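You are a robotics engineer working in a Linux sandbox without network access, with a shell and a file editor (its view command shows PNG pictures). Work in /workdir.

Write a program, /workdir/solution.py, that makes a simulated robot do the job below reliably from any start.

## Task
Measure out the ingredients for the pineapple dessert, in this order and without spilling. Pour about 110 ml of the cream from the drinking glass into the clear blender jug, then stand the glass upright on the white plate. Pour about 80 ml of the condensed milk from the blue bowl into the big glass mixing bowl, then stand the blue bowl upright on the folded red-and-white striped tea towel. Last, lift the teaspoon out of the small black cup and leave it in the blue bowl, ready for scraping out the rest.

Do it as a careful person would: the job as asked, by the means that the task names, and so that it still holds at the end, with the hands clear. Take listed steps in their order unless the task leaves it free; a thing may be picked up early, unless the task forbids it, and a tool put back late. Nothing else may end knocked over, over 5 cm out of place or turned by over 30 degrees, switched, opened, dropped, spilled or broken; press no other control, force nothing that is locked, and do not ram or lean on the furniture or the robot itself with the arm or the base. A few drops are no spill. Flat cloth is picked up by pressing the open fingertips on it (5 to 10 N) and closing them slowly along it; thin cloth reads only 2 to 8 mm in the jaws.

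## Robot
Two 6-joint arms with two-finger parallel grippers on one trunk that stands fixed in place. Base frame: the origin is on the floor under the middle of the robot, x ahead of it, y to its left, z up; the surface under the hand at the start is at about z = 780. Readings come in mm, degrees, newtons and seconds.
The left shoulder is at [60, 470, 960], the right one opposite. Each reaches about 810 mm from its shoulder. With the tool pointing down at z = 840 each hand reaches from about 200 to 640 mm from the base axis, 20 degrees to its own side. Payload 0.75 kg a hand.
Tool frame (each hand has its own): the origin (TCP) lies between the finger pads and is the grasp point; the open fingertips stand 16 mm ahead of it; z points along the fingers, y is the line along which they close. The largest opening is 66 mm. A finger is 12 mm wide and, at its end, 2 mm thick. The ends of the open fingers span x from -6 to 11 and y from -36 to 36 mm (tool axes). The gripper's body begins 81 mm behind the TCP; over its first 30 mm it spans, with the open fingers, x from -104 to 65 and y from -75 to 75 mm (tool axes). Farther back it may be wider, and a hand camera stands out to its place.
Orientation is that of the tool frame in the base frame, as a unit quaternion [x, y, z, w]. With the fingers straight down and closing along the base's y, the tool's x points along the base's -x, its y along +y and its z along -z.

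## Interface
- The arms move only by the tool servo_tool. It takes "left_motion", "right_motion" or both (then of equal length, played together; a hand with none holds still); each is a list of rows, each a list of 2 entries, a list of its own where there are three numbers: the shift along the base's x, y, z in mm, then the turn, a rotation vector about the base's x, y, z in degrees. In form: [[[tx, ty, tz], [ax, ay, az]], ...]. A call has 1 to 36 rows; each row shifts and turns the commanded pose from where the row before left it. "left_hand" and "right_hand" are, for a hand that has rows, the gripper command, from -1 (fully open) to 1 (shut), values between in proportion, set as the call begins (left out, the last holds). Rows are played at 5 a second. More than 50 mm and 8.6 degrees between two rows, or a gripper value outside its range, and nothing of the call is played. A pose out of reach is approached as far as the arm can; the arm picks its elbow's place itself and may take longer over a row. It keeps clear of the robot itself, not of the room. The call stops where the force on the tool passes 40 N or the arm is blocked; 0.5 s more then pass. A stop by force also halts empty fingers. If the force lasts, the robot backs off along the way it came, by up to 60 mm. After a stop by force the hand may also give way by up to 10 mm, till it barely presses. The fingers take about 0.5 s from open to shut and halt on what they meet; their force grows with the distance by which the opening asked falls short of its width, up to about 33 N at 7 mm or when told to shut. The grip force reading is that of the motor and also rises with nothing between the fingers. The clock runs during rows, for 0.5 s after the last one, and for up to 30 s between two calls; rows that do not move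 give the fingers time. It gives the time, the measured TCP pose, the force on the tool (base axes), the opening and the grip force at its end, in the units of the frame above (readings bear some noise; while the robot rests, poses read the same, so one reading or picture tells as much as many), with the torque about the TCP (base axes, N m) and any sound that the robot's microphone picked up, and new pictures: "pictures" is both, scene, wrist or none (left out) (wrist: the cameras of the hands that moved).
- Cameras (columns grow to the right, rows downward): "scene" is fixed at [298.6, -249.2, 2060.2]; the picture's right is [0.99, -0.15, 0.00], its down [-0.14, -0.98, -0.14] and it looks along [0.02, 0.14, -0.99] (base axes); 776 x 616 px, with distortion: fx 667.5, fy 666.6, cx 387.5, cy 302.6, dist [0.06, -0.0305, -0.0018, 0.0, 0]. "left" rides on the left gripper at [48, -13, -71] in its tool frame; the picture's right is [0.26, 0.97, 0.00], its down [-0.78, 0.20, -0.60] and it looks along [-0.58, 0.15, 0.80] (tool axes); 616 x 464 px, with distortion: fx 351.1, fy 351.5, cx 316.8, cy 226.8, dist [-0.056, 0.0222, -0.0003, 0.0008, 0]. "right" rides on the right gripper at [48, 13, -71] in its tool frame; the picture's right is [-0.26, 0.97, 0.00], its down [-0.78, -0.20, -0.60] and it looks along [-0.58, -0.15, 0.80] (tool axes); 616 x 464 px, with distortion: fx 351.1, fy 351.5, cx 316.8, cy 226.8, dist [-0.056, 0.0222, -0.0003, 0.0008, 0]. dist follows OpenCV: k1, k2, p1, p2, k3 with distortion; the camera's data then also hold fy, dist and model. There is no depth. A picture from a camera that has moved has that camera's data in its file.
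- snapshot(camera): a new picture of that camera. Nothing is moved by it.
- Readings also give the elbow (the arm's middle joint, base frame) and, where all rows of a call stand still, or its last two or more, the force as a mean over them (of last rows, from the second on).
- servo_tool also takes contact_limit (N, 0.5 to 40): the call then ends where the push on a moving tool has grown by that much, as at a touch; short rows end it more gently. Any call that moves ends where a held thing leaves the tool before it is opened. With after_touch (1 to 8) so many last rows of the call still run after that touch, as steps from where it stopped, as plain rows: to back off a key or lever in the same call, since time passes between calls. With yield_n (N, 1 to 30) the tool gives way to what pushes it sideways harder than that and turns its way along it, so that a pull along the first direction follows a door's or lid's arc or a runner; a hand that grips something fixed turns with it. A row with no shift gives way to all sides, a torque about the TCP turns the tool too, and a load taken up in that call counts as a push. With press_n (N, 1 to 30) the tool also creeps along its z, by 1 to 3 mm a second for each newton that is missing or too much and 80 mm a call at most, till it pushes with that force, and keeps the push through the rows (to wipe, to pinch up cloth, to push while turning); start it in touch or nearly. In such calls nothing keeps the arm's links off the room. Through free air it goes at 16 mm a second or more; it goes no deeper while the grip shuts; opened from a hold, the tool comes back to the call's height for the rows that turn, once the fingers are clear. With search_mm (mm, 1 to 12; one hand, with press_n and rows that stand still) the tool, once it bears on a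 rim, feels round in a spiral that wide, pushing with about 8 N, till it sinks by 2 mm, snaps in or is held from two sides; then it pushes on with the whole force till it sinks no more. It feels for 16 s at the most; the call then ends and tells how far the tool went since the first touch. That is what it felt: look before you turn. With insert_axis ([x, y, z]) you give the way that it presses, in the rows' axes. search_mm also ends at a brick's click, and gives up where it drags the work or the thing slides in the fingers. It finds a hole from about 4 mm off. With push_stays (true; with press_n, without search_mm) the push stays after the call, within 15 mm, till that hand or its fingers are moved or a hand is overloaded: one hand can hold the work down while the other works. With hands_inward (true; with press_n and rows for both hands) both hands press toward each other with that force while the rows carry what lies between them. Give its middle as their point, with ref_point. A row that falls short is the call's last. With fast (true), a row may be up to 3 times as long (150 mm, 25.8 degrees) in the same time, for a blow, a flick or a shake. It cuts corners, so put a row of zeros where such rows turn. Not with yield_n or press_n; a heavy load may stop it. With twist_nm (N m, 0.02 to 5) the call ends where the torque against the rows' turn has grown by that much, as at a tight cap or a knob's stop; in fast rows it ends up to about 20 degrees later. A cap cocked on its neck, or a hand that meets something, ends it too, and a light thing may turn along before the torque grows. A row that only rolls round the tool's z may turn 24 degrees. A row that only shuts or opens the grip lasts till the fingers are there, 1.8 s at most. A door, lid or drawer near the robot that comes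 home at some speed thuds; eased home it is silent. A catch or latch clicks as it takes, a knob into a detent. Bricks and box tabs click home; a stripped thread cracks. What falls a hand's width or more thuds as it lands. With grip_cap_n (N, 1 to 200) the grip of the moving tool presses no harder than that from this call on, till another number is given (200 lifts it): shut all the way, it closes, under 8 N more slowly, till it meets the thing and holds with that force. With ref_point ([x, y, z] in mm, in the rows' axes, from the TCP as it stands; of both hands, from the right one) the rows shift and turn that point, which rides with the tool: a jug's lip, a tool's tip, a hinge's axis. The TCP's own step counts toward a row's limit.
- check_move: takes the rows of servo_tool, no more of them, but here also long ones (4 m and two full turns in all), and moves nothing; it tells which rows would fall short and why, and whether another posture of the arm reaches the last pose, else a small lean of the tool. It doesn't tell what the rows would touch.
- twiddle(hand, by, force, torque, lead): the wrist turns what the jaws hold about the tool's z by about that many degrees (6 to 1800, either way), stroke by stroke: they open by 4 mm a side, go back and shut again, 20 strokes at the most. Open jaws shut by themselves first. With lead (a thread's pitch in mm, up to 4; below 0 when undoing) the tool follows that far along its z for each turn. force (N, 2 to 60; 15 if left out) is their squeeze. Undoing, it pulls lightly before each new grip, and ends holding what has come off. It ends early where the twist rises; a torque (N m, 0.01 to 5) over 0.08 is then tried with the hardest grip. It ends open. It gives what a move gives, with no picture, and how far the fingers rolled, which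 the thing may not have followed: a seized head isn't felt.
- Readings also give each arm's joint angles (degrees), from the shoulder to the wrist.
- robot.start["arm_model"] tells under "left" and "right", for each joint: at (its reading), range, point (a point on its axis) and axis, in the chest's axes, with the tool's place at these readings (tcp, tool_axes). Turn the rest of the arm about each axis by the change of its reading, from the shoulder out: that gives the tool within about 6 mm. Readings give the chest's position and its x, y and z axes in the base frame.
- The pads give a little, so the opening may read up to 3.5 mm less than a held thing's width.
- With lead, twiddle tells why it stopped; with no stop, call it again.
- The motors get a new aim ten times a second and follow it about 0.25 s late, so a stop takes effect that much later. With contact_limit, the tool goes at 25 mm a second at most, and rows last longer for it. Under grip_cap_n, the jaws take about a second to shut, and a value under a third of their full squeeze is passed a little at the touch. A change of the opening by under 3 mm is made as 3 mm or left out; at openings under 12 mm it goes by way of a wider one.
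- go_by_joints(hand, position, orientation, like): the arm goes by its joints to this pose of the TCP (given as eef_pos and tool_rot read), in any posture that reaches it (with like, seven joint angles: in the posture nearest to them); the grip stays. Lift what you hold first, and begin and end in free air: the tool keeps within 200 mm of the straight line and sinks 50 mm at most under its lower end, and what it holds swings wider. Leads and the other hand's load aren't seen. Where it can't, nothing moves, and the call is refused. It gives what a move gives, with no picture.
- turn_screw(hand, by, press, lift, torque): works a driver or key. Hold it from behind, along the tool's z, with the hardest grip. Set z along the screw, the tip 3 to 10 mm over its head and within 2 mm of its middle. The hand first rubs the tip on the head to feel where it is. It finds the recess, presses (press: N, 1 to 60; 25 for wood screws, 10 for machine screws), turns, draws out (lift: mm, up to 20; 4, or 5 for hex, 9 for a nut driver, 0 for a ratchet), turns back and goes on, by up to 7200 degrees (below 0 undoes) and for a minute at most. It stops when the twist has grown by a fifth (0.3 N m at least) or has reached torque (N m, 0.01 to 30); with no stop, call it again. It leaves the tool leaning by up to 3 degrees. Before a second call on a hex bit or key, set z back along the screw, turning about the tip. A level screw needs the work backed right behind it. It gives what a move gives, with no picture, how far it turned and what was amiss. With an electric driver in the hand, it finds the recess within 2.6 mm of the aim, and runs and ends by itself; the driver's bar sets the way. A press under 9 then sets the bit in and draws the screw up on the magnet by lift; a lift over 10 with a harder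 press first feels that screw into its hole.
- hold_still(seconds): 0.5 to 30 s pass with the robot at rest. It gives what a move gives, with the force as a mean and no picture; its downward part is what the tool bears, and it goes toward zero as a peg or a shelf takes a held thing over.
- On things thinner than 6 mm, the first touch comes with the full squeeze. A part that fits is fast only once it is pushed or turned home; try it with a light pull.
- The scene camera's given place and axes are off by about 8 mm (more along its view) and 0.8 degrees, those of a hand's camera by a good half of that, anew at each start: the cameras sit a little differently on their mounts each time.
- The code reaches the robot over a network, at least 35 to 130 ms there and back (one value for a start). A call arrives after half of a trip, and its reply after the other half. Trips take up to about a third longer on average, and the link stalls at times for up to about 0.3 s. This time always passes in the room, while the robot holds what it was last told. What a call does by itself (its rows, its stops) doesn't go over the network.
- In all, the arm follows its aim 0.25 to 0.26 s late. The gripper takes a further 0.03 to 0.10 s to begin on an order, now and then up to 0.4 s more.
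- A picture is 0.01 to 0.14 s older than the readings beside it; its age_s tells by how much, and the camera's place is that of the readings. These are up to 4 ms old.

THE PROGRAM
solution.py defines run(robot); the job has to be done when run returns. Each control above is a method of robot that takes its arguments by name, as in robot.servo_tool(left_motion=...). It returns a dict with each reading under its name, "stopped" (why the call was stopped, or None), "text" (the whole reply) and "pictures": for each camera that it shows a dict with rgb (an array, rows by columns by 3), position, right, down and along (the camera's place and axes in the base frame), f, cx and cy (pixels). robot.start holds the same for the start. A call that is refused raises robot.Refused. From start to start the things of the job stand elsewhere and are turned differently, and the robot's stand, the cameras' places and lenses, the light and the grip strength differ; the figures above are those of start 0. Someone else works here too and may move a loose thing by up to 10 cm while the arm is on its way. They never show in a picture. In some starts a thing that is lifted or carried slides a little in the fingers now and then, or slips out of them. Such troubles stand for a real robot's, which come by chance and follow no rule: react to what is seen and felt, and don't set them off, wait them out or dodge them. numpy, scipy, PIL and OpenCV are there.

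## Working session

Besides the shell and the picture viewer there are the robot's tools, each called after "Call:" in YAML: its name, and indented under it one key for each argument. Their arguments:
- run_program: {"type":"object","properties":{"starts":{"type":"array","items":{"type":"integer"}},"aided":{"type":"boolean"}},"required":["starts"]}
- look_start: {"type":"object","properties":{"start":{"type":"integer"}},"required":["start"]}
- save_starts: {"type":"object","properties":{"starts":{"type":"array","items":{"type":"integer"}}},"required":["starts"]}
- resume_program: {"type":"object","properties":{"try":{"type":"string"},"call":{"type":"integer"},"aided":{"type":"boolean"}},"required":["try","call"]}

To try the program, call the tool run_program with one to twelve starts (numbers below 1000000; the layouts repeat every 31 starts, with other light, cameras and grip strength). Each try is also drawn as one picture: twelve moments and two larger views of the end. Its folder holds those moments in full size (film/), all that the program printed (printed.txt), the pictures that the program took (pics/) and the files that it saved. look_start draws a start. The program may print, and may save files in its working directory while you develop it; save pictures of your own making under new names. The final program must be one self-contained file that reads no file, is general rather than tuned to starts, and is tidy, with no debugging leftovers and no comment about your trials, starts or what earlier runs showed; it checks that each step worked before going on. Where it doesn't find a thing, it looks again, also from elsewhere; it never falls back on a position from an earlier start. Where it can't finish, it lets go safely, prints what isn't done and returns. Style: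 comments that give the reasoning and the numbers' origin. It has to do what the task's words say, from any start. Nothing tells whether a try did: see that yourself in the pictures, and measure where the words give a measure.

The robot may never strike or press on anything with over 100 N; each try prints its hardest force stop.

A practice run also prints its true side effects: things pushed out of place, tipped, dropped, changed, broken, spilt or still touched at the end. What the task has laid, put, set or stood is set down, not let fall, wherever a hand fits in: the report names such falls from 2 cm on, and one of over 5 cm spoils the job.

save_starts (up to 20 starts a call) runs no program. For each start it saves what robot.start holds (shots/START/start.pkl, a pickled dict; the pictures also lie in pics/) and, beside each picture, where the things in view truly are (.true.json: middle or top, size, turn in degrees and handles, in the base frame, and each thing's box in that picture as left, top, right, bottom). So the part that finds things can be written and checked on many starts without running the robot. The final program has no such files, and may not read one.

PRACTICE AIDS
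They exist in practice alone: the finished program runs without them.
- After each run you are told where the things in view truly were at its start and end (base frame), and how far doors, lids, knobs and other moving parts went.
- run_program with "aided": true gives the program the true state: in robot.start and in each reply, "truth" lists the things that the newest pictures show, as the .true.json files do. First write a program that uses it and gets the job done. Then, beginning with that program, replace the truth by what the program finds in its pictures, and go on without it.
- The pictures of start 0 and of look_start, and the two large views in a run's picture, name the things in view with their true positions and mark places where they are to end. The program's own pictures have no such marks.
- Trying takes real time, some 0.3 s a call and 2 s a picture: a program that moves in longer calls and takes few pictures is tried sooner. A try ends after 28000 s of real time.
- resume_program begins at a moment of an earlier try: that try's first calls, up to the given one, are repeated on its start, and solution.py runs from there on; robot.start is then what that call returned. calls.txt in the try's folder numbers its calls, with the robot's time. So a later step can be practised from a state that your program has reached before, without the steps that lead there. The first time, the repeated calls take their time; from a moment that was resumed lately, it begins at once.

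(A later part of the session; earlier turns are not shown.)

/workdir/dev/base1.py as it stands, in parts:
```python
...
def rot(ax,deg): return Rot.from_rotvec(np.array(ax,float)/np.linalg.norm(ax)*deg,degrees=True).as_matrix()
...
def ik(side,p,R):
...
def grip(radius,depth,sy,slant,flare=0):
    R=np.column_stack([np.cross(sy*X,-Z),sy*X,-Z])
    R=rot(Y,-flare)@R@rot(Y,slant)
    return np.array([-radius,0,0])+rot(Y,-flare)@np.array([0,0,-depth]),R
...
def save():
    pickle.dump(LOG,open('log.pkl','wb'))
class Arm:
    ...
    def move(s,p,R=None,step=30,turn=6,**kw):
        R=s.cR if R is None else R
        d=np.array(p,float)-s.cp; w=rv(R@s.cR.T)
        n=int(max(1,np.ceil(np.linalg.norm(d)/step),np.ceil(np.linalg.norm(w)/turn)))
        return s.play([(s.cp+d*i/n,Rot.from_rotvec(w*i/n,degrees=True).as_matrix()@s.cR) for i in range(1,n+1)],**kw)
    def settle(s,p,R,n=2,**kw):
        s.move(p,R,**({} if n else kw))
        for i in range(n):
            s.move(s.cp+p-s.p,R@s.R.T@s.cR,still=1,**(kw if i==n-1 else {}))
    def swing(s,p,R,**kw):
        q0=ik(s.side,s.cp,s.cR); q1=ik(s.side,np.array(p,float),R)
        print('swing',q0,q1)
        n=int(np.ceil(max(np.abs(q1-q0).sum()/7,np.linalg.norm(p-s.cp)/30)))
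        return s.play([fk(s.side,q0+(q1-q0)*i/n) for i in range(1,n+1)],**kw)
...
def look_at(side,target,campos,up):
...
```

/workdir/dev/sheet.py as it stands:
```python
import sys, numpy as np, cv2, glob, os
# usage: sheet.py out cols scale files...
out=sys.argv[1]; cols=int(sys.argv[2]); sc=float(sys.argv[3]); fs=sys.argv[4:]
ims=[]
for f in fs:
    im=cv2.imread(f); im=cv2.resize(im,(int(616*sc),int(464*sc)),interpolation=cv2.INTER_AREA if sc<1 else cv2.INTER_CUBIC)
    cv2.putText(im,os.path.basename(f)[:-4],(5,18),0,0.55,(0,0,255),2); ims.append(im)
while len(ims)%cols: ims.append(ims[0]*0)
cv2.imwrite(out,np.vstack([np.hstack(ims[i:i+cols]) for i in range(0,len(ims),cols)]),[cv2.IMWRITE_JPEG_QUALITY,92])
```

```bash
cd /workdir; head -24 runs/005_start1/printed.txt | cut -c1-220; python3 dev/sheet.py dev/s.jpg 4 0.8 $(ls runs/005_start1/pics/*right.png | grep -v 000_);  python3 dev/sheet.py dev/s2.jpg 3 1 $(ls runs/005_start1/pics/*left.png | grep -v 000_ | tail -9)
```

```text
swing [ -0.1 -19.4  90.7   0.1 108.9   0.2] [  22.6   -2.3   98.7  -19.3   53.4 -145.1]
0 high right t 9.1 cmd [ 493.6 -347.4 1065. ] err [-1.9 -0.7  0.3] [ 0.3  1.2 -0.6] F [-0.7, -0.5, 6.7] w 66.1 0.2 
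1 mid right t 10.5 cmd [ 523.6 -347.4  955. ] err [-3.9  0.3  2.8] [-0.   1.3 -0.1] F [0.1, 1.5, 6.6] w 66.1 0.0 
2  right t 11.6 cmd [ 523.6 -347.4  900. ] err [-1.5  0.5  2.4] [ 0.   1.2 -0.3] F [0.7, 1.0, 6.9] w 66.1 0.1 
3  right t 12.6 cmd [ 525.2 -347.8  897.6] err [-1.   1.1  1.7] [0.1 1.3 0.2] F [0.8, 1.0, 5.8] w 66.1 0.1 
4 low right t 13.6 cmd [ 524.6 -348.5  898.3] err [-1.4 -0.9 -0.7] [-0.   1.1 -0. ] F [2.8, 1.0, 4.5] w 33.1 0.0 
5  right t 14.7 cmd [ 523.6 -347.4  865. ] err [-1.5 -0.9  1.8] [-0.   0.9 -0.4] F [1.3, -0.1, 5.8] w 33.1 0.0 
6  right t 15.7 cmd [ 525.2 -346.4  863.2] err [-2.2 -0.8  1.1] [-0.2  1.1 -0.2] F [0.3, -0.4, 6.1] w 33.1 0.1 
7 in right t 16.8 cmd [ 525.8 -346.6  863.9] err [-3.  -0.6 -0. ] [-0.4  1.2 -0. ] F [-2.1, -0.8, 3.1] w 33.1 0.0 
8 shut right t 18.9 cmd [ 525.8 -346.6  863.9] err [-2.8 -1.5 -0.1] [-0.4  1.4 -0. ] F [-6.0, -3.1, 6.2] w 6.7 22.8 
{'name': 'drinking glass', 'centre': [526.0, -306.0, 827.0], 'size': [79.0, 79.0, 92.0], 'yaw': 8.0, 'tilt': 2, 'foot_top_z': [780.0, 874.0]}
9 lift right t 20.1 cmd [ 525.8 -346.6  893.9] err [ -7.5  -2.7 -23. ] [-1.1  3.9  0. ] F [2.0, -0.3, -13.1] w 5.8 22.6 
{'name': 'drinking glass', 'centre': [524.0, -311.0, 830.0], 'size': [79.0, 79.0, 92.0], 'yaw': 7.0, 'tilt': 7, 'foot_top_z': [778.0, 881.0]} [ 518.3 -349.3  870.9] [-0.9  2.8  0.2]
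10 up right t 22.9 cmd [ 495.8 -376.6 1093.9] err [  1.1   1.2 -24.8] [-1.2  4.3  0.3] F [3.4, 1.0, -11.8] w 5.8 23.2 
{'name': 'drinking glass', 'centre': [504.0, -345.0, 1026.0], 'size': [79.0, 79.0, 92.0], 'yaw': 5.0, 'tilt': 11, 'foot_top_z': [972.0, 1080.0]} [ 496.9 -375.4 1069.1] [-0.9  3.2  0.4]
11 over right t 25.8 cmd [ 456.4 -176.5 1114. ] err [-0.1 -2.8 -7.8] [-1.1  1.8  0. ] F [-12.0, -12.0, -11.8] w 5.8 23.2 
swing [  0.2 -19.4  91.   -0.1 108.8   0.3] [-66.8  12.1  73.6  15.2  62.  -11.7]
12 watch left t 32.1 cmd [ 309.8    3.7 1100.5] err [-0.2  4.1 -4.5] [0.8 0.4 0.2] F [-6.1, 16.1, -5.9] w 66.1 0.1 
13 tilt20 right t 38.7 cmd [ 455.8 -174.4 1113.3] err [-2.1  0.8 -7.6] [-0.7  2.1 -0.4] F [-9.4, -14.5, -9.5] w 5.5 22.4 
{'name': 'drinking glass', 'centre': [457.0, -157.0, 1060.0], 'size': [79.0, 79.0, 92.0], 'yaw': 25.0, 'tilt': 28, 'foot_top_z': [999.0, 1120.0]} [ 453.7 -173.6 1105.7] [-0.7  2.1 -0.4]
14  snap left
15 tilt35 right t 44.5 cmd [ 453.8 -167.  1111.3] err [-2.5  1.6 -7.7] [-0.8  2.  -0.5] F [-9.6, -14.7, -9.4] w 5.5 22.9 
{'name': 'drinking glass', 'centre': [458.0, -160.0, 1058.0], 'size': [79.0, 79.0, 92.0], 'yaw': 25.0, 'tilt': 43, 'foot_top_z': [998.0, 1119.0]} [ 451.3 -165.4 1103.6] [-0.8  2.  -0.5]
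16  snap left
```

View /workdir/dev/s.jpg

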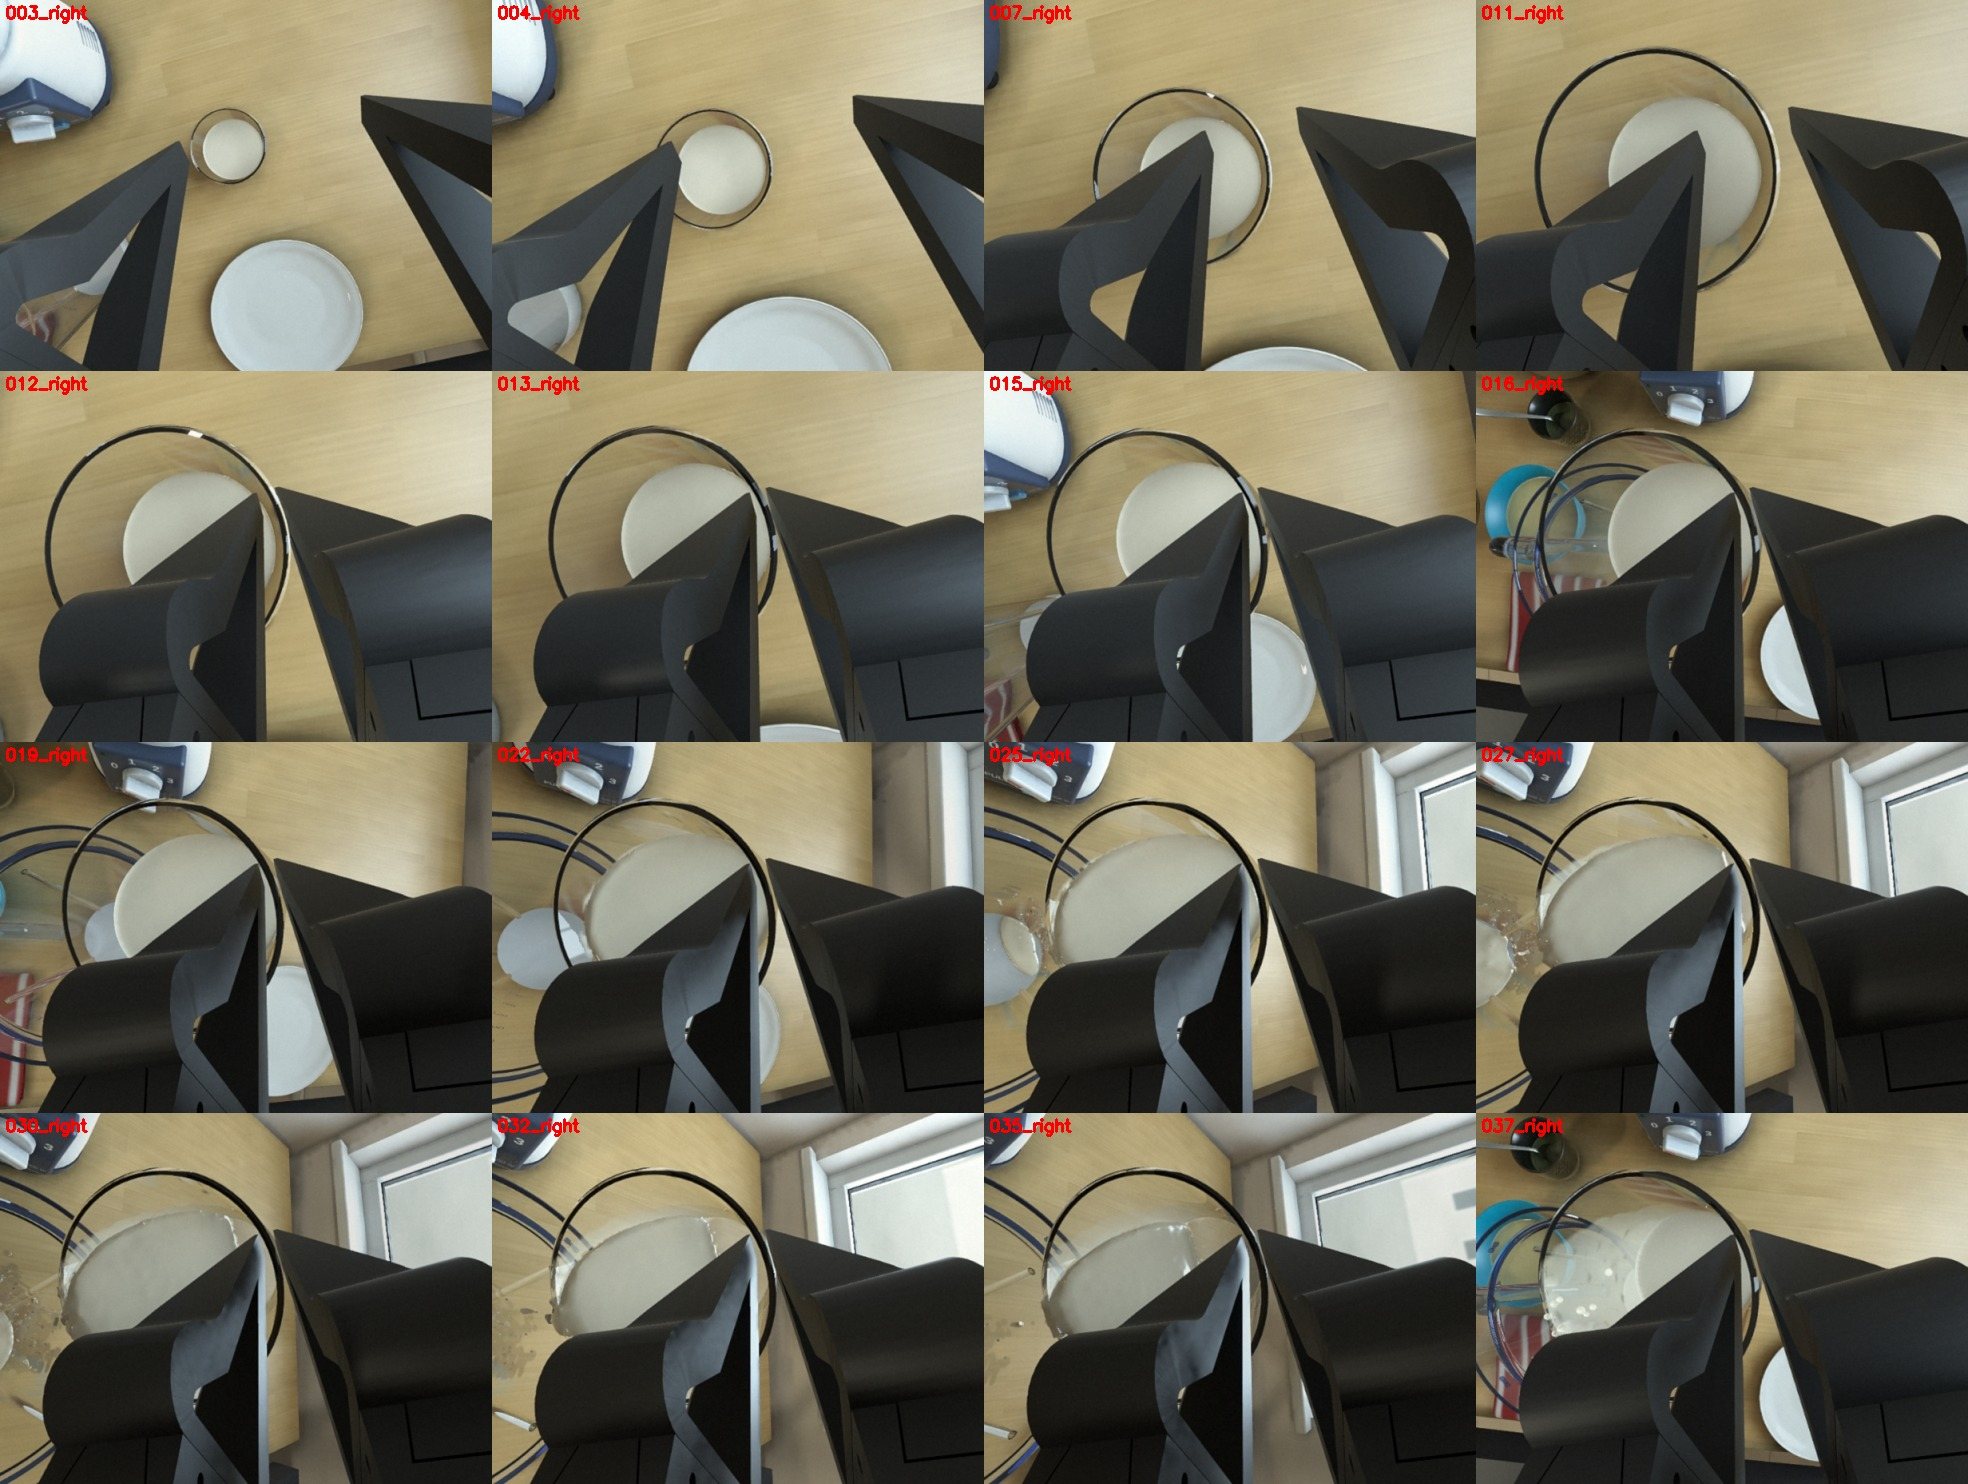

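View /workdir/dev/s2.jpg

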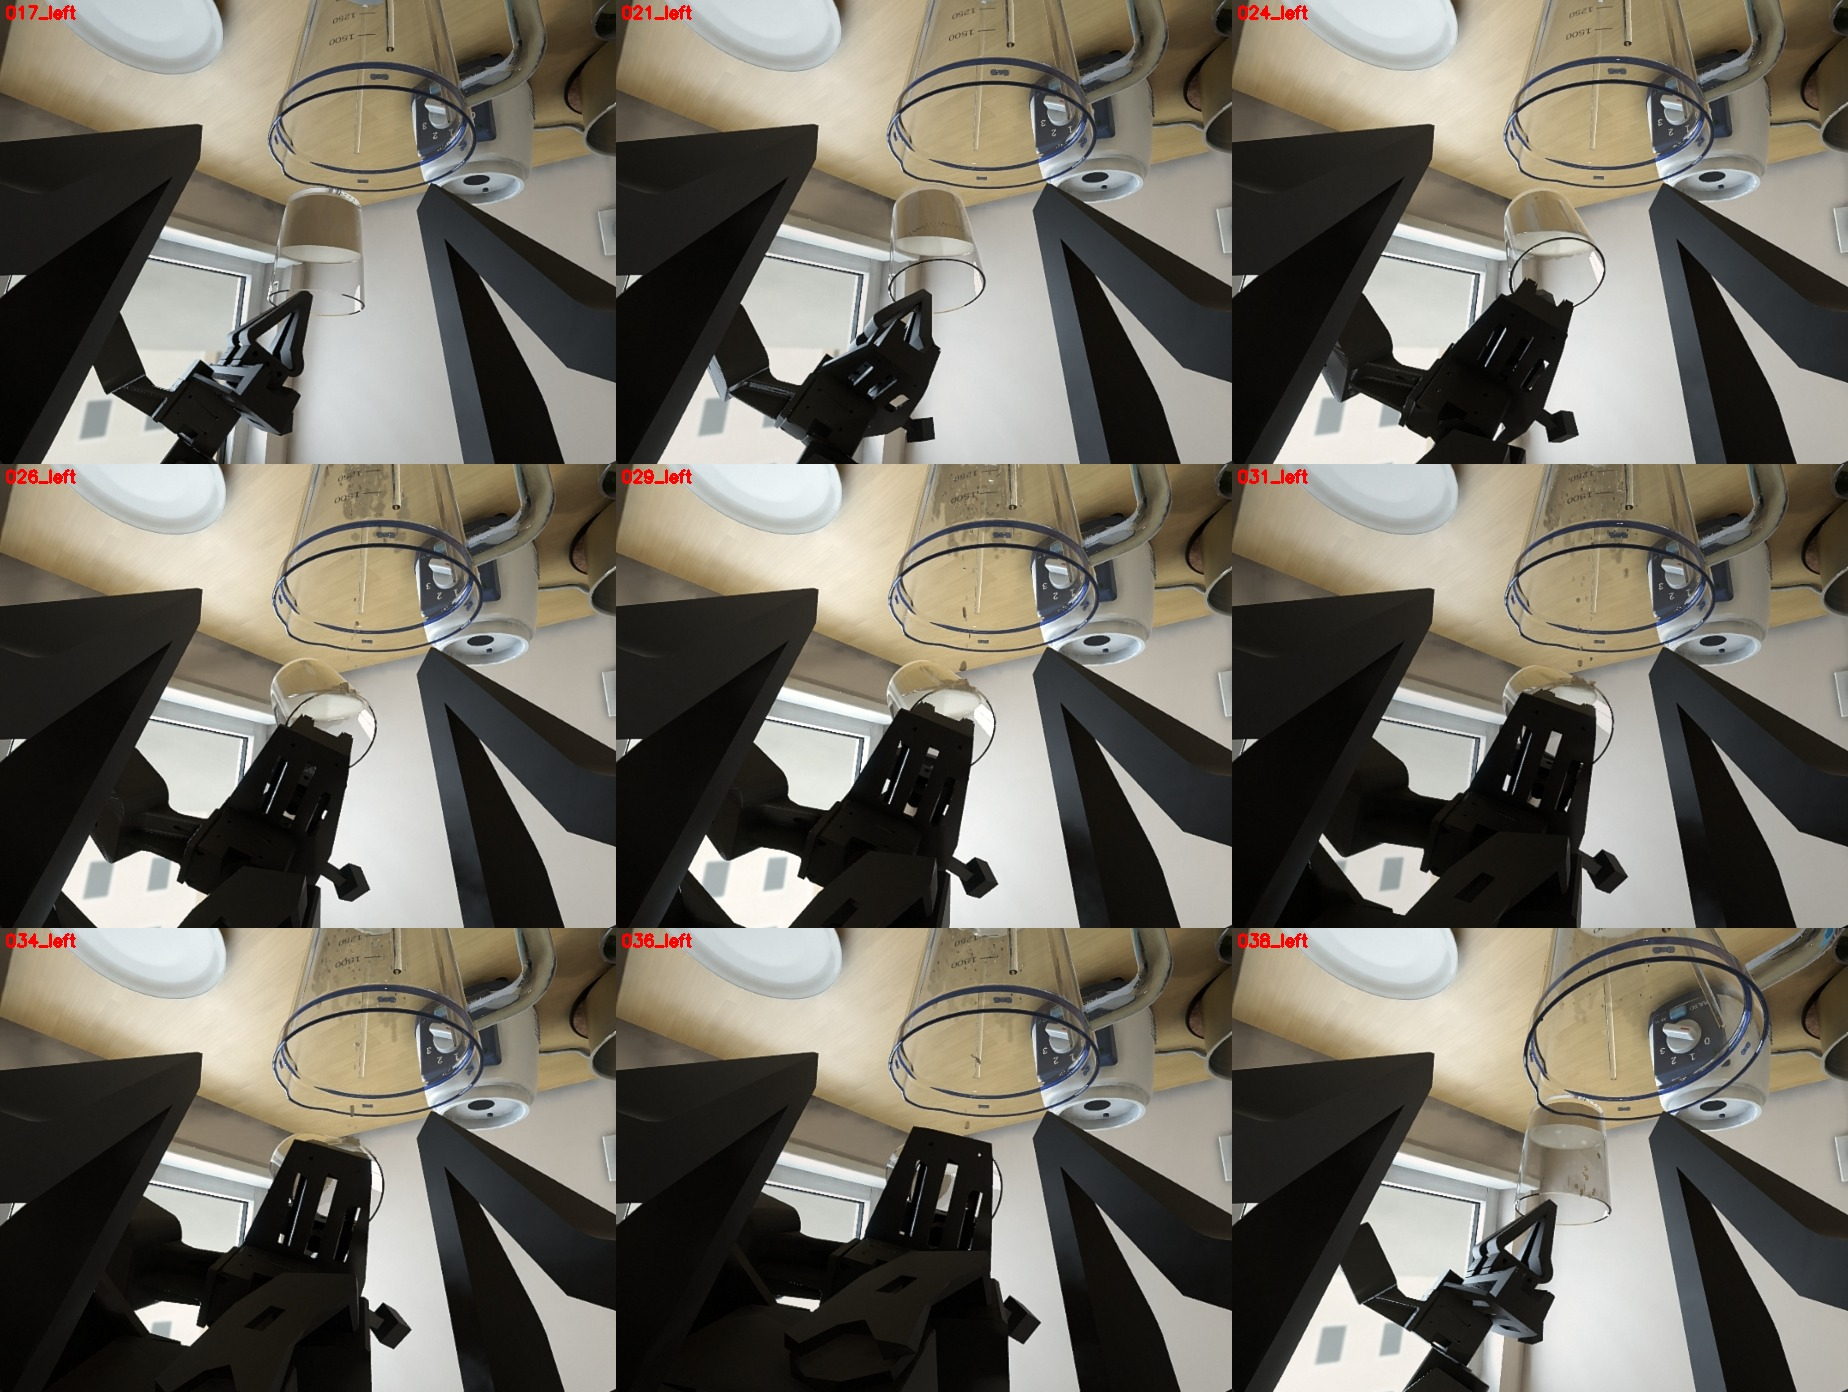

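```bash
cd /workdir; cat > dev/zoom.py <<'E'
import sys, numpy as np, cv2, os
# zoom.py out cols scale x0 y0 x1 y1 files...
out=sys.argv[1]; cols=int(sys.argv[2]); sc=float(sys.argv[3]); x0,y0,x1,y1=map(int,sys.argv[4:8]); fs=sys.argv[8:]
ims=[]
for f in fs:
    im=cv2.imread(f)[y0:y1,x0:x1]; im=cv2.resize(im,None,fx=sc,fy=sc,interpolation=cv2.INTER_CUBIC)
    cv2.putText(im,os.path.basename(f)[:-4],(5,18),0,0.55,(0,0,255),2); ims.append(im)
while len(ims)%cols: ims.append(ims[0]*0)
cv2.imwrite(out,np.vstack([np.hstack(ims[i:i+cols]) for i in range(0,len(ims),cols)]),[cv2.IMWRITE_JPEG_QUALITY,92])
E
P=runs/005_start1/pics; python3 dev/zoom.py dev/s.jpg 3 1.8 30 50 390 330 $P/015_right.png $P/022_right.png $P/025_right.png $P/030_right.png $P/035_right.png $P/037_right.png; python3 dev/zoom.py dev/s2.jpg 3 3 230 140 430 330 $P/017_left.png $P/029_left.png $P/038_left.png
```

```text
(no output)
```

View /workdir/dev/s.jpg

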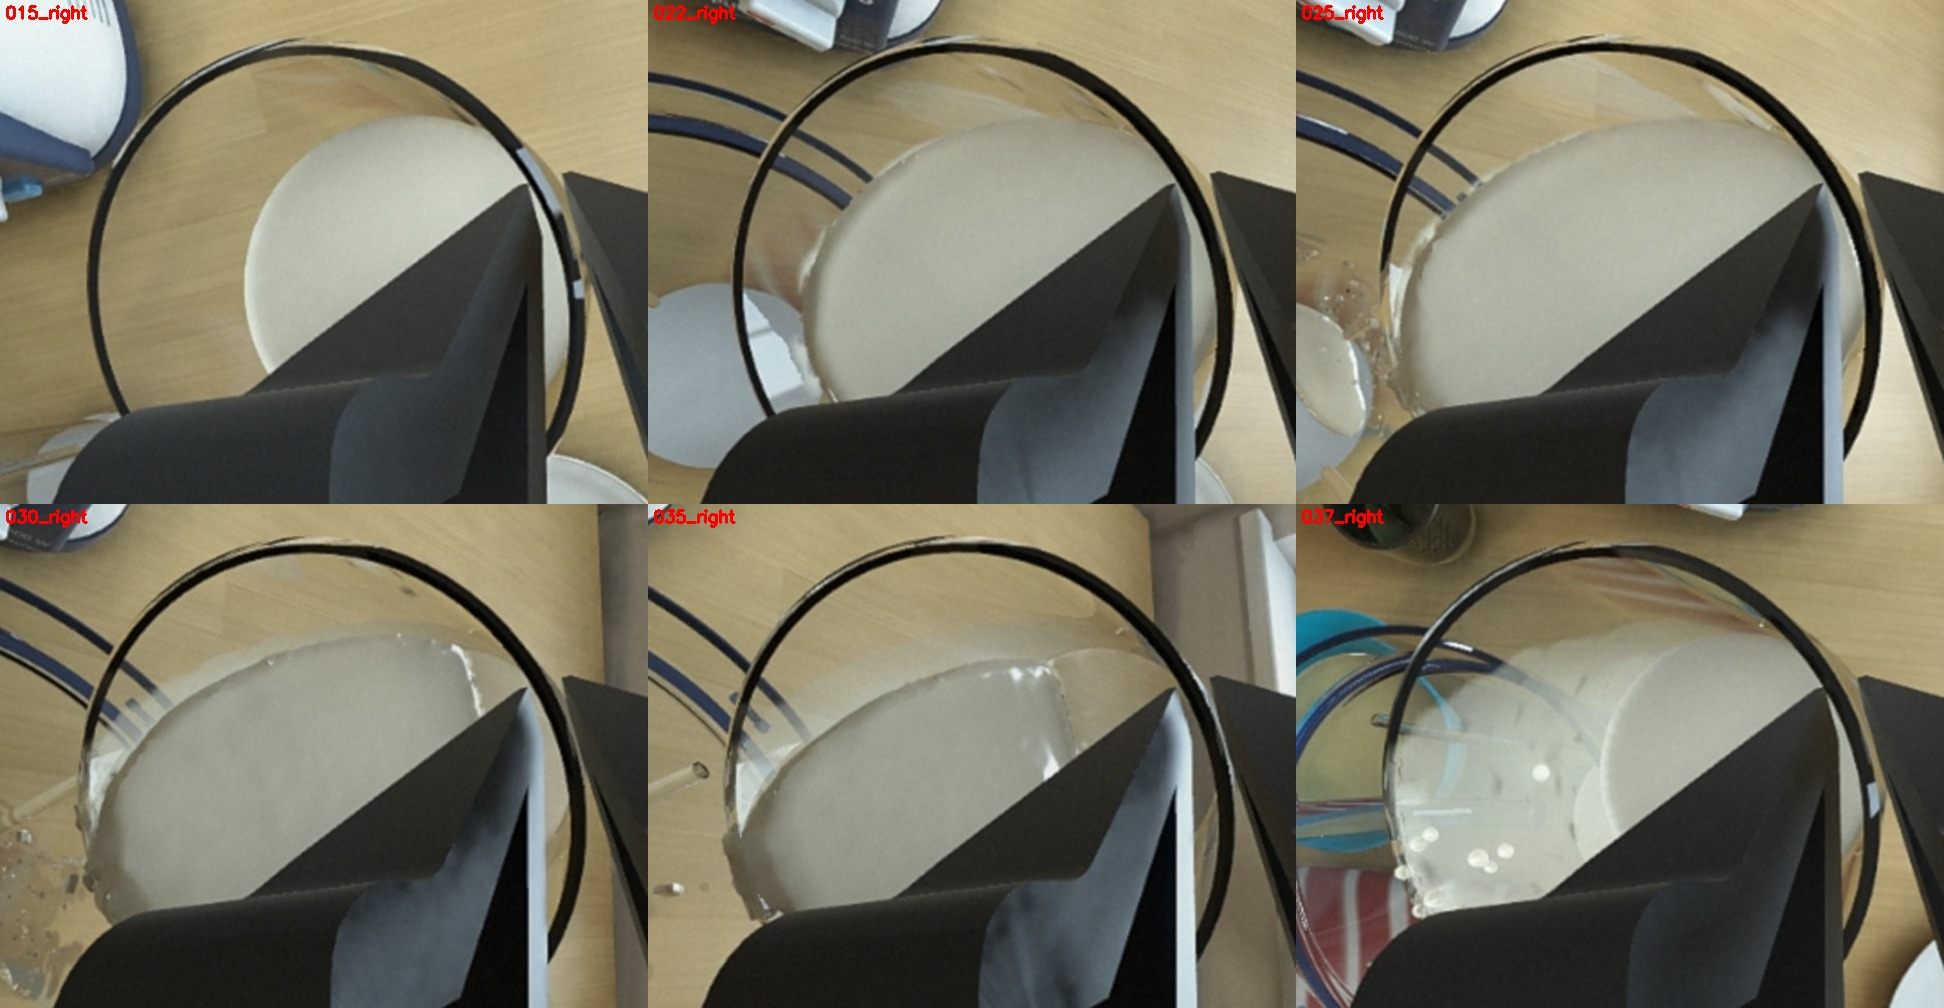

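View /workdir/dev/s2.jpg

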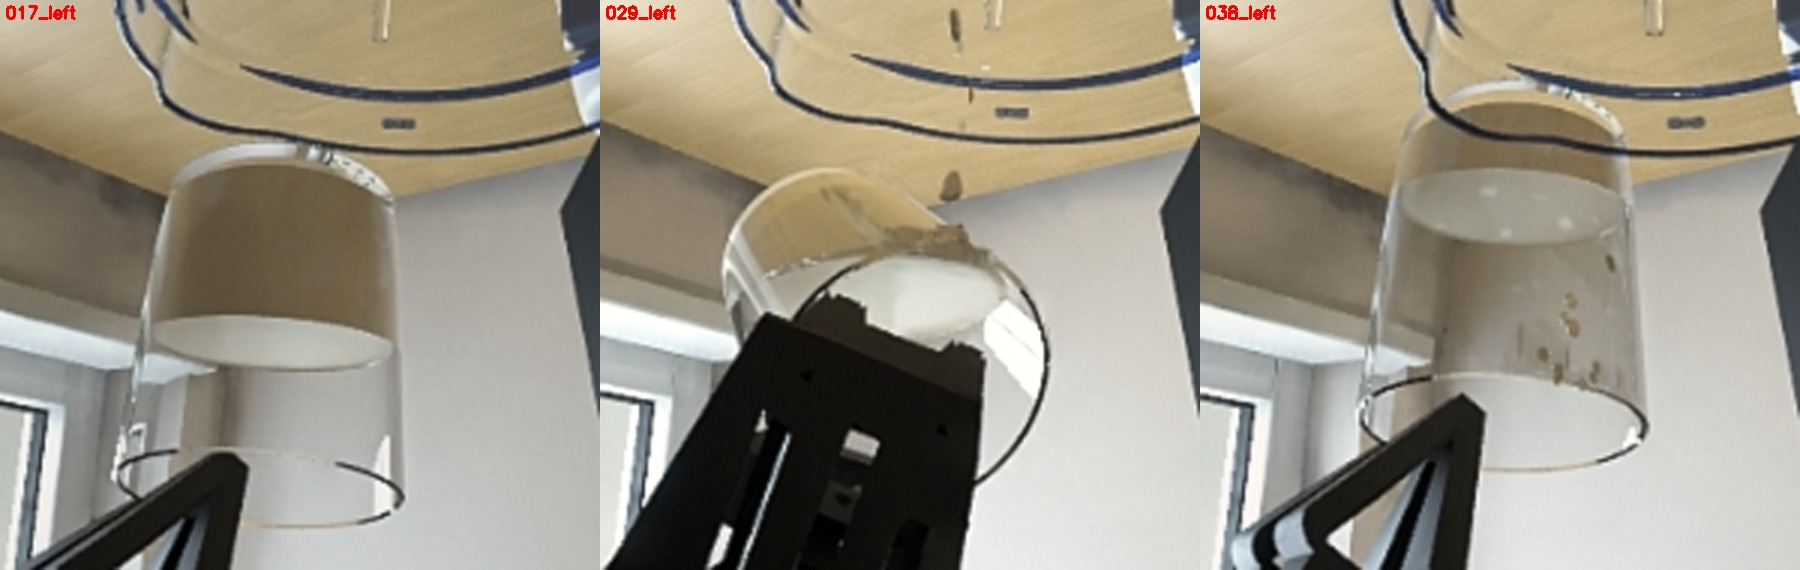

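```bash
cd /workdir; cat > dev/feas2.py <<'E'
exec(open('base1.py').read())
for sy in (1,-1):
  for slant in (-20,0,30):
    gp,gR=grip(64,6,sy,slant,20)
    print('sy',sy,'slant',slant,'cam in vessel',gp+gR@[48,-13,-71])
    for az in (-30,-15,0,15):
        RV=rot(Z,az); print('   pick',az,ik('left',np.array([460,110,841])+RV@gp,RV@gR))
    for yaw in range(-180,180,30):
        qs=[]
        for th in (0,20,45):
            RV=rot(Z,yaw)@rot(Y,th); u=rot(Z,yaw)@X
            lip=np.array([460,310,881+np.interp(th,[0,45],[90,50])])
            c=lip-RV@[64,0,0]
            qs.append(ik('left',c+RV@gp,RV@gR))
        if abs(yaw)<100: print('   pour',yaw,*qs)
E
cd dev; python3 feas2.py | grep -v pour; cd ..
cat dev/base1.py > solution.py; cat >> solution.py <<'E'
def run(robot):
    T={t['name']:t for t in robot.start['truth']}
    A=Arm(robot,'right'); L=Arm(robot,'left')
    b=np.array(T['blue bowl']['centre']); b[2]=841
    L.swing(*look_at('left',b-[0,0,20],b+[-150,60,200],Z),pictures='wrist',tag='v1')
    L.move(*look_at('left',b-[0,0,20],b+[-170,40,90],Z),pictures='wrist',tag='v2')
    L.move(*look_at('left',b-[0,0,0],b+[-180,40,20],Z),pictures='wrist',tag='v3')
    L.move(*look_at('left',b-[0,0,20],b+[-150,60,200],Z))
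    s=np.array([590,125,850.])
    L.move(*look_at('left',s,s+[-130,30,110],Z),pictures='wrist',tag='s1')
    L.move(*look_at('left',s,s+[-90,90,130],Z),pictures='wrist',tag='s2')
    gp,gR=grip(64,6,-1,0,20)
    RV=rot(Z,-25)
    p,R=b+RV@gp,RV@gR
    L.swing(p+[0,0,200],R,pictures='wrist',tag='high')
    L.move(p-R[:,2]*90,R,pictures='wrist',tag='mid')
    L.settle(p-R[:,2]*35,R,pictures='wrist',hand=0.2,tag='low')
    L.settle(p,R,pictures='both',tag='in')
    L.move(L.cp,hand=1,still=5,pictures='wrist',tag='shut')
    tr=lambda: print([t for t in L.r['truth'] if t['name']=='blue bowl'],L.p)
    tr()
    L.move(L.cp+[0,0,40],step=5,pictures='wrist',tag='lift'); tr()
    L.move(L.cp+[0,0,130],step=10,still=10,pictures='both',tag='up'); tr()
    save()
E
```

```text
sy 1 slant -20 cam in vessel [-91.4  69.4  37.2]
   pick -30 [-36.2  24.  107.2 -35.4  31.8 115. ]
   pick -15 [-41.5  22.9 109.2 -24.3  23.3  87.4]
   pick 0 [-46.8  23.6 107.8   0.   20.5  46.7]
   pick 15 [-51.4  26.2 103.3  21.5  25.5   9.7]
sy 1 slant 0 cam in vessel [-98.4  48.   56.6]
   pick -30 [-45.8  23.9 104.5   9.9  32.6  66.8]
   pick -15 [-50.   26.1 100.7  18.5  38.1  41.9]
   pick 0 [-53.2  29.7  94.2  22.4  46.   22.6]
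   pick 15 [-55.2  34.6  85.3  23.   55.3   7.4]
sy 1 slant 30 cam in vessel [-103.4    6.1   70.2]
   pick -30 [-57.6  33.6  92.9  42.4  59.4  32.8]
   pick -15 [-58.8  40.   80.6  36.4  72.5  25.4]
   pick 0 [-58.8  47.8  65.6  30.9  85.9  18.2]
   pick 15 [-57.7  57.9  45.8  26.1 100.7  11.2]
sy -1 slant -20 cam in vessel [-66.9 -69.4  46.1]
   pick -30 [ -54.2   29.3   97.6   35.9   49.3 -140.8]
   pick -15 [ -56.5   34.4   88.2   32.5   60.8 -152.1]
   pick 0 [ -57.4   40.7   76.3   28.5   72.6 -162. ]
   pick 15 [ -57.2   48.3   61.7   24.3   84.9 -171.2]
sy -1 slant 0 cam in vessel [-74.  -48.   65.5]
   pick -30 [ -45.8   23.9  104.5    9.9   32.6 -113.2]
   pick -15 [ -50.    26.1  100.7   18.5   38.1 -138.1]
   pick 0 [ -53.2   29.7   94.2   22.4   46.  -157.4]
   pick 15 [ -55.2   34.6   85.3   23.    55.3 -172.6]
sy -1 slant 30 cam in vessel [-79.   -6.1  79.1]
   pick -30 [-31.7  26.2 106.9 -52.1  38.5 -46.7]
   pick -15 [-36.9  23.6 111.6 -55.1  25.5 -59.7]
   pick 0 [-43.   22.9 112.9 -44.2  13.6 -87.1]
   pick 15 [ -48.9   24.2  110.4   15.    10.2 -162.5]
```

Call:
run_program:
  starts: [1]
  aided: true

```text
start 1: the program ran to its end; ended at 36 s after 17 calls; force stops 0; side effects: blue bowl tipped; spilled 210 ml or g; something was spilt; picture: runs/006_start1/film.png
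truly, at the start (base frame, mm): drinking glass middle [527.0, -309.0, 826.0], turned 6.0 degrees; blender jug middle [430.0, -60.0, 891.0], turned -90.0 degrees; side plate middle [304.0, -320.0, 790.0], turned -179.0 degrees; blue bowl middle [460.0, 110.0, 811.0], turned -90.0 degrees; glass mixing bowl middle [460.0, 310.0, 830.0], turned -90.0 degrees; folded tea towel middle [290.0, 100.0, 788.0], turned -90.0 degrees; teaspoon middle [592.0, 124.0, 834.0], turned -75.0 degrees; filler cap middle [320.0, 700.0, 801.0], turned -90.0 degrees; blender lid middle [320.0, 700.0, 792.0], turned -90.0 degrees
truly, at the end (base frame, mm): drinking glass middle [527.0, -309.0, 826.0], turned 6.0 degrees; blender jug middle [430.0, -60.0, 891.0], turned -90.0 degrees; side plate middle [304.0, -320.0, 790.0], turned -179.0 degrees; blue bowl middle [392.0, 131.0, 831.0], turned -106.0 degrees; glass mixing bowl middle [460.0, 310.0, 830.0], turned -90.0 degrees; folded tea towel middle [288.0, 100.0, 788.0], turned -90.0 degrees; teaspoon middle [592.0, 124.0, 834.0], turned -75.0 degrees; small black cup middle [598.0, 95.0, 808.0], turned -90.0 degrees; blender speed dial middle [607.0, -91.0, 857.0], turned to 0.0 degrees (shut 0.0, open 135.0); pineapple piece middle [699.0, 163.0, 814.0], turned 79.0 degrees; pineapple piece middle [710.0, 143.0, 815.0], turned 48.0 degrees; pineapple piece middle [708.0, 151.0, 806.0], turned 66.0 degrees; pineapple piece middle [717.0, 168.0, 814.0], turned 66.0 degrees; pineapple piece middle [727.0, 187.0, 821.0], turned -87.0 degrees; pineapple piece middle [724.0, 167.0, 805.0], turned 92.0 degrees; pineapple piece middle [730.0, 149.0, 814.0], turned -24.0 degrees
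truly, parts that move: blender speed dial turns from 0 (shut) to 135 (open) degrees: 0 at the start, 0 to 0 on the way, 0 at the end; pulse button slides from 0 (shut) to 3 (open) mm: -0 at the start, -0 to -0 on the way, -0 at the end
r [ 0.1  1.3 -3.2] [1.2 0.5 0.4] F [5.2, -4.5, 3.6] w 66.1 0.1 
8  left t 23.9 cmd [393.  141.2 868.3] err [-2.9  1.   3.6] [0.9 0.1 0. ] F [-0.3, -1.7, 6.0] w 66.1 0.0 
9  left t 24.9 cmd [395.9 140.3 864.6] err [-3.1  0.4  2. ] [ 1.1 -0.1  0.2] F [0.4, -0.5, 6.1] w 66.1 0.0 
10 low left t 26.0 cmd [396.1 140.8 866.3] err [-1.8 -0.1 -0.5] [0.9 0.1 0.4] F [2.2, -4.3, 3.8] w 26.1 0.1 
11  left t 27.0 cmd [403.9 136.2 835.4] err [-5.6  4.5 -1.3] [1.  0.5 0. ] F [-9.1, 9.9, 3.4] w 26.1 0.0 
12  left t 28.1 cmd [409.4 131.7 836.6] err [-4.8  4.2 -2.6] [1.3 0.7 0.4] F [-9.4, 9.3, 3.2] w 26.1 0.1 
13 in left t 29.1 cmd [408.7 131.9 838. ] err [-2.7  2.6 -3.4] [1.3 0.5 0.6] F [-0.4, -1.6, 2.7] w 26.1 0.0 
14 shut left t 31.1 cmd [408.7 131.9 838. ] err [-2.5  3.5 -3.7] [1.2 0.7 0.7] F [-0.3, 0.1, 2.6] w 3.5 23.4 
[{'name': 'blue bowl', 'centre': [460.0, 105.0, 811.0], 'size': [134.0, 132.0, 61.0], 'yaw': -96.0, 'tilt': 1, 'foot_top_z': [779.0, 843.0]}] [406.2 135.4 834.3]
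15 lift left t 33.4 cmd [408.7 131.9 878. ] err [ -7.4   9.3 -27.2] [3.4 2.6 0.6] F [1.0, 0.6, -13.9] w 3.8 24.0 
[{'name': 'blue bowl', 'centre': [453.0, 110.0, 824.0], 'size': [134.0, 132.0, 61.0], 'yaw': -97.0, 'tilt': 3, 'foot_top_z': [789.0, 859.0]}] [401.3 141.2 850.8]
16 up left t 36.4 cmd [ 408.7  131.9 1008. ] err [ -2.3   2.  -57.8] [2.4 1.8 0.5] F [3.5, -4.3, 2.2] w 0.0 17.9 stopped in row 10 (left hand): the held thing left the tool; the commanded pose is now the measured one
time_s: 36.4
left_eef_pos: [406.4, 133.9, 950.2]
left_tool_rot: [-0.53, 0.832, -0.133, 0.091]
left_ft_force: [3.5, -4.3, 2.2]
left_wrist_torque: [0.32, 0.19, 0.03]
left_width: 0.0
left_gripper_force: 17.9
left_joint angles: [47.2, 15.8, 0.0, 92.3, -9.0, 55.3, 116.2]
left_elbow: [153.9, 368.0, 1232.2]
right_eef_pos: [300.4, -470.3, 1158.7]
right_tool_rot: [0.002, 1.0, 0.0, -0.002]
right_ft_force: [-0.4, -0.1, -1.1]
right_wrist_torque: [0.02, 0.02, 0.0]
right_width: 66.1
right_gripper_force: 0.0
right_joint angles: [-0.1, -19.3, 0.0, 90.7, 0.0, 108.8, 0.1]
right_elbow: [16.7, -470.1, 1263.0]
left joints allow a turn about the tool's z of: [290.0, -60.0]
chest position: [0.1, -0.0, 960.1]
chest axes: [[1.0, 0.0, 0.0], [0.0, 1.0, 0.0], [0.0, 0.0, 1.0]]
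stopped in row 10 (left hand): the held thing left the tool; the commanded pose is now the measured one
[{'name': 'blue bowl', 'centre': [392.0, 131.0, 831.0], 'size': [134.0, 132.0, 61.0], 'yaw': -106.0, 'tilt': 58, 'foot_top_z': [746.0, 915.0]}] [406.4 133.9 950.2]
```

```bash
cd /workdir; python3 dev/sheet.py dev/s.jpg 4 0.8 $(ls runs/006_start1/pics/*left.png | grep -v 000_); cat runs/006_start1/calls.txt | tail -8
```

```text
10 24.9 s servo_tool
11 26.0 s servo_tool
12 27.0 s servo_tool
13 28.1 s servo_tool
14 29.1 s servo_tool
15 31.1 s servo_tool
16 33.4 s servo_tool
17 36.4 s servo_tool
```

View /workdir/dev/s.jpg

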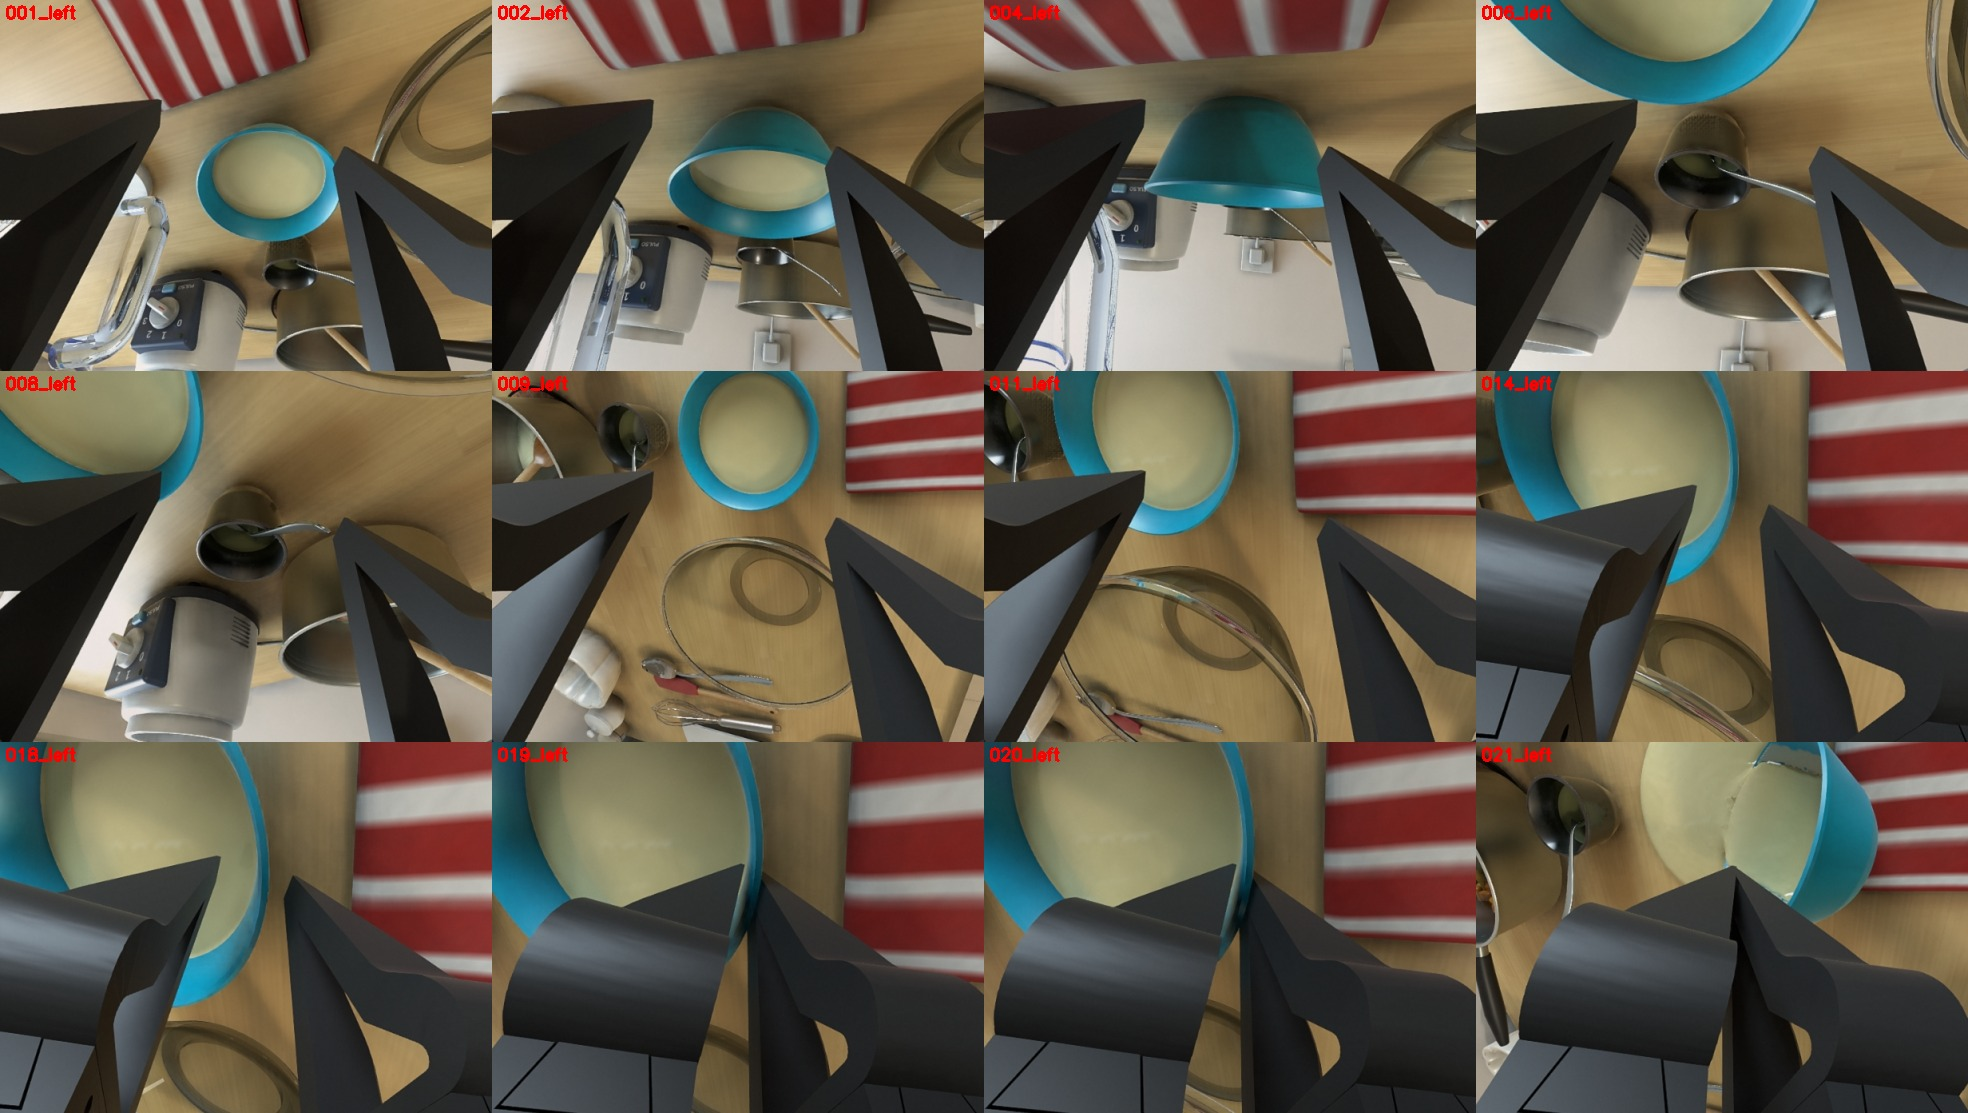

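```bash
cd /workdir; cat dev/base1.py > solution.py; cat >> solution.py <<'E'
def run(robot):
    L=Arm(robot,'left')
    L.cp=np.array([408.7,131.9,878.]); L.cR=rot([3.4,2.6,0.6],-4.3)@L.R
    tr=lambda: print([(t['centre'],t['tilt'],t['yaw']) for t in L.r['truth'] if t['name']=='blue bowl'],L.p)
    for i in range(3):
        L.move(L.cp,still=15,pictures='wrist',tag='wait'); tr()
    for i in range(9):
        r=L.move(L.cp+[0,0,15],step=8,still=1,pictures='wrist',tag='up'); tr()
        if r['stopped']: break
    save()
E
```

```text
(no output)
```

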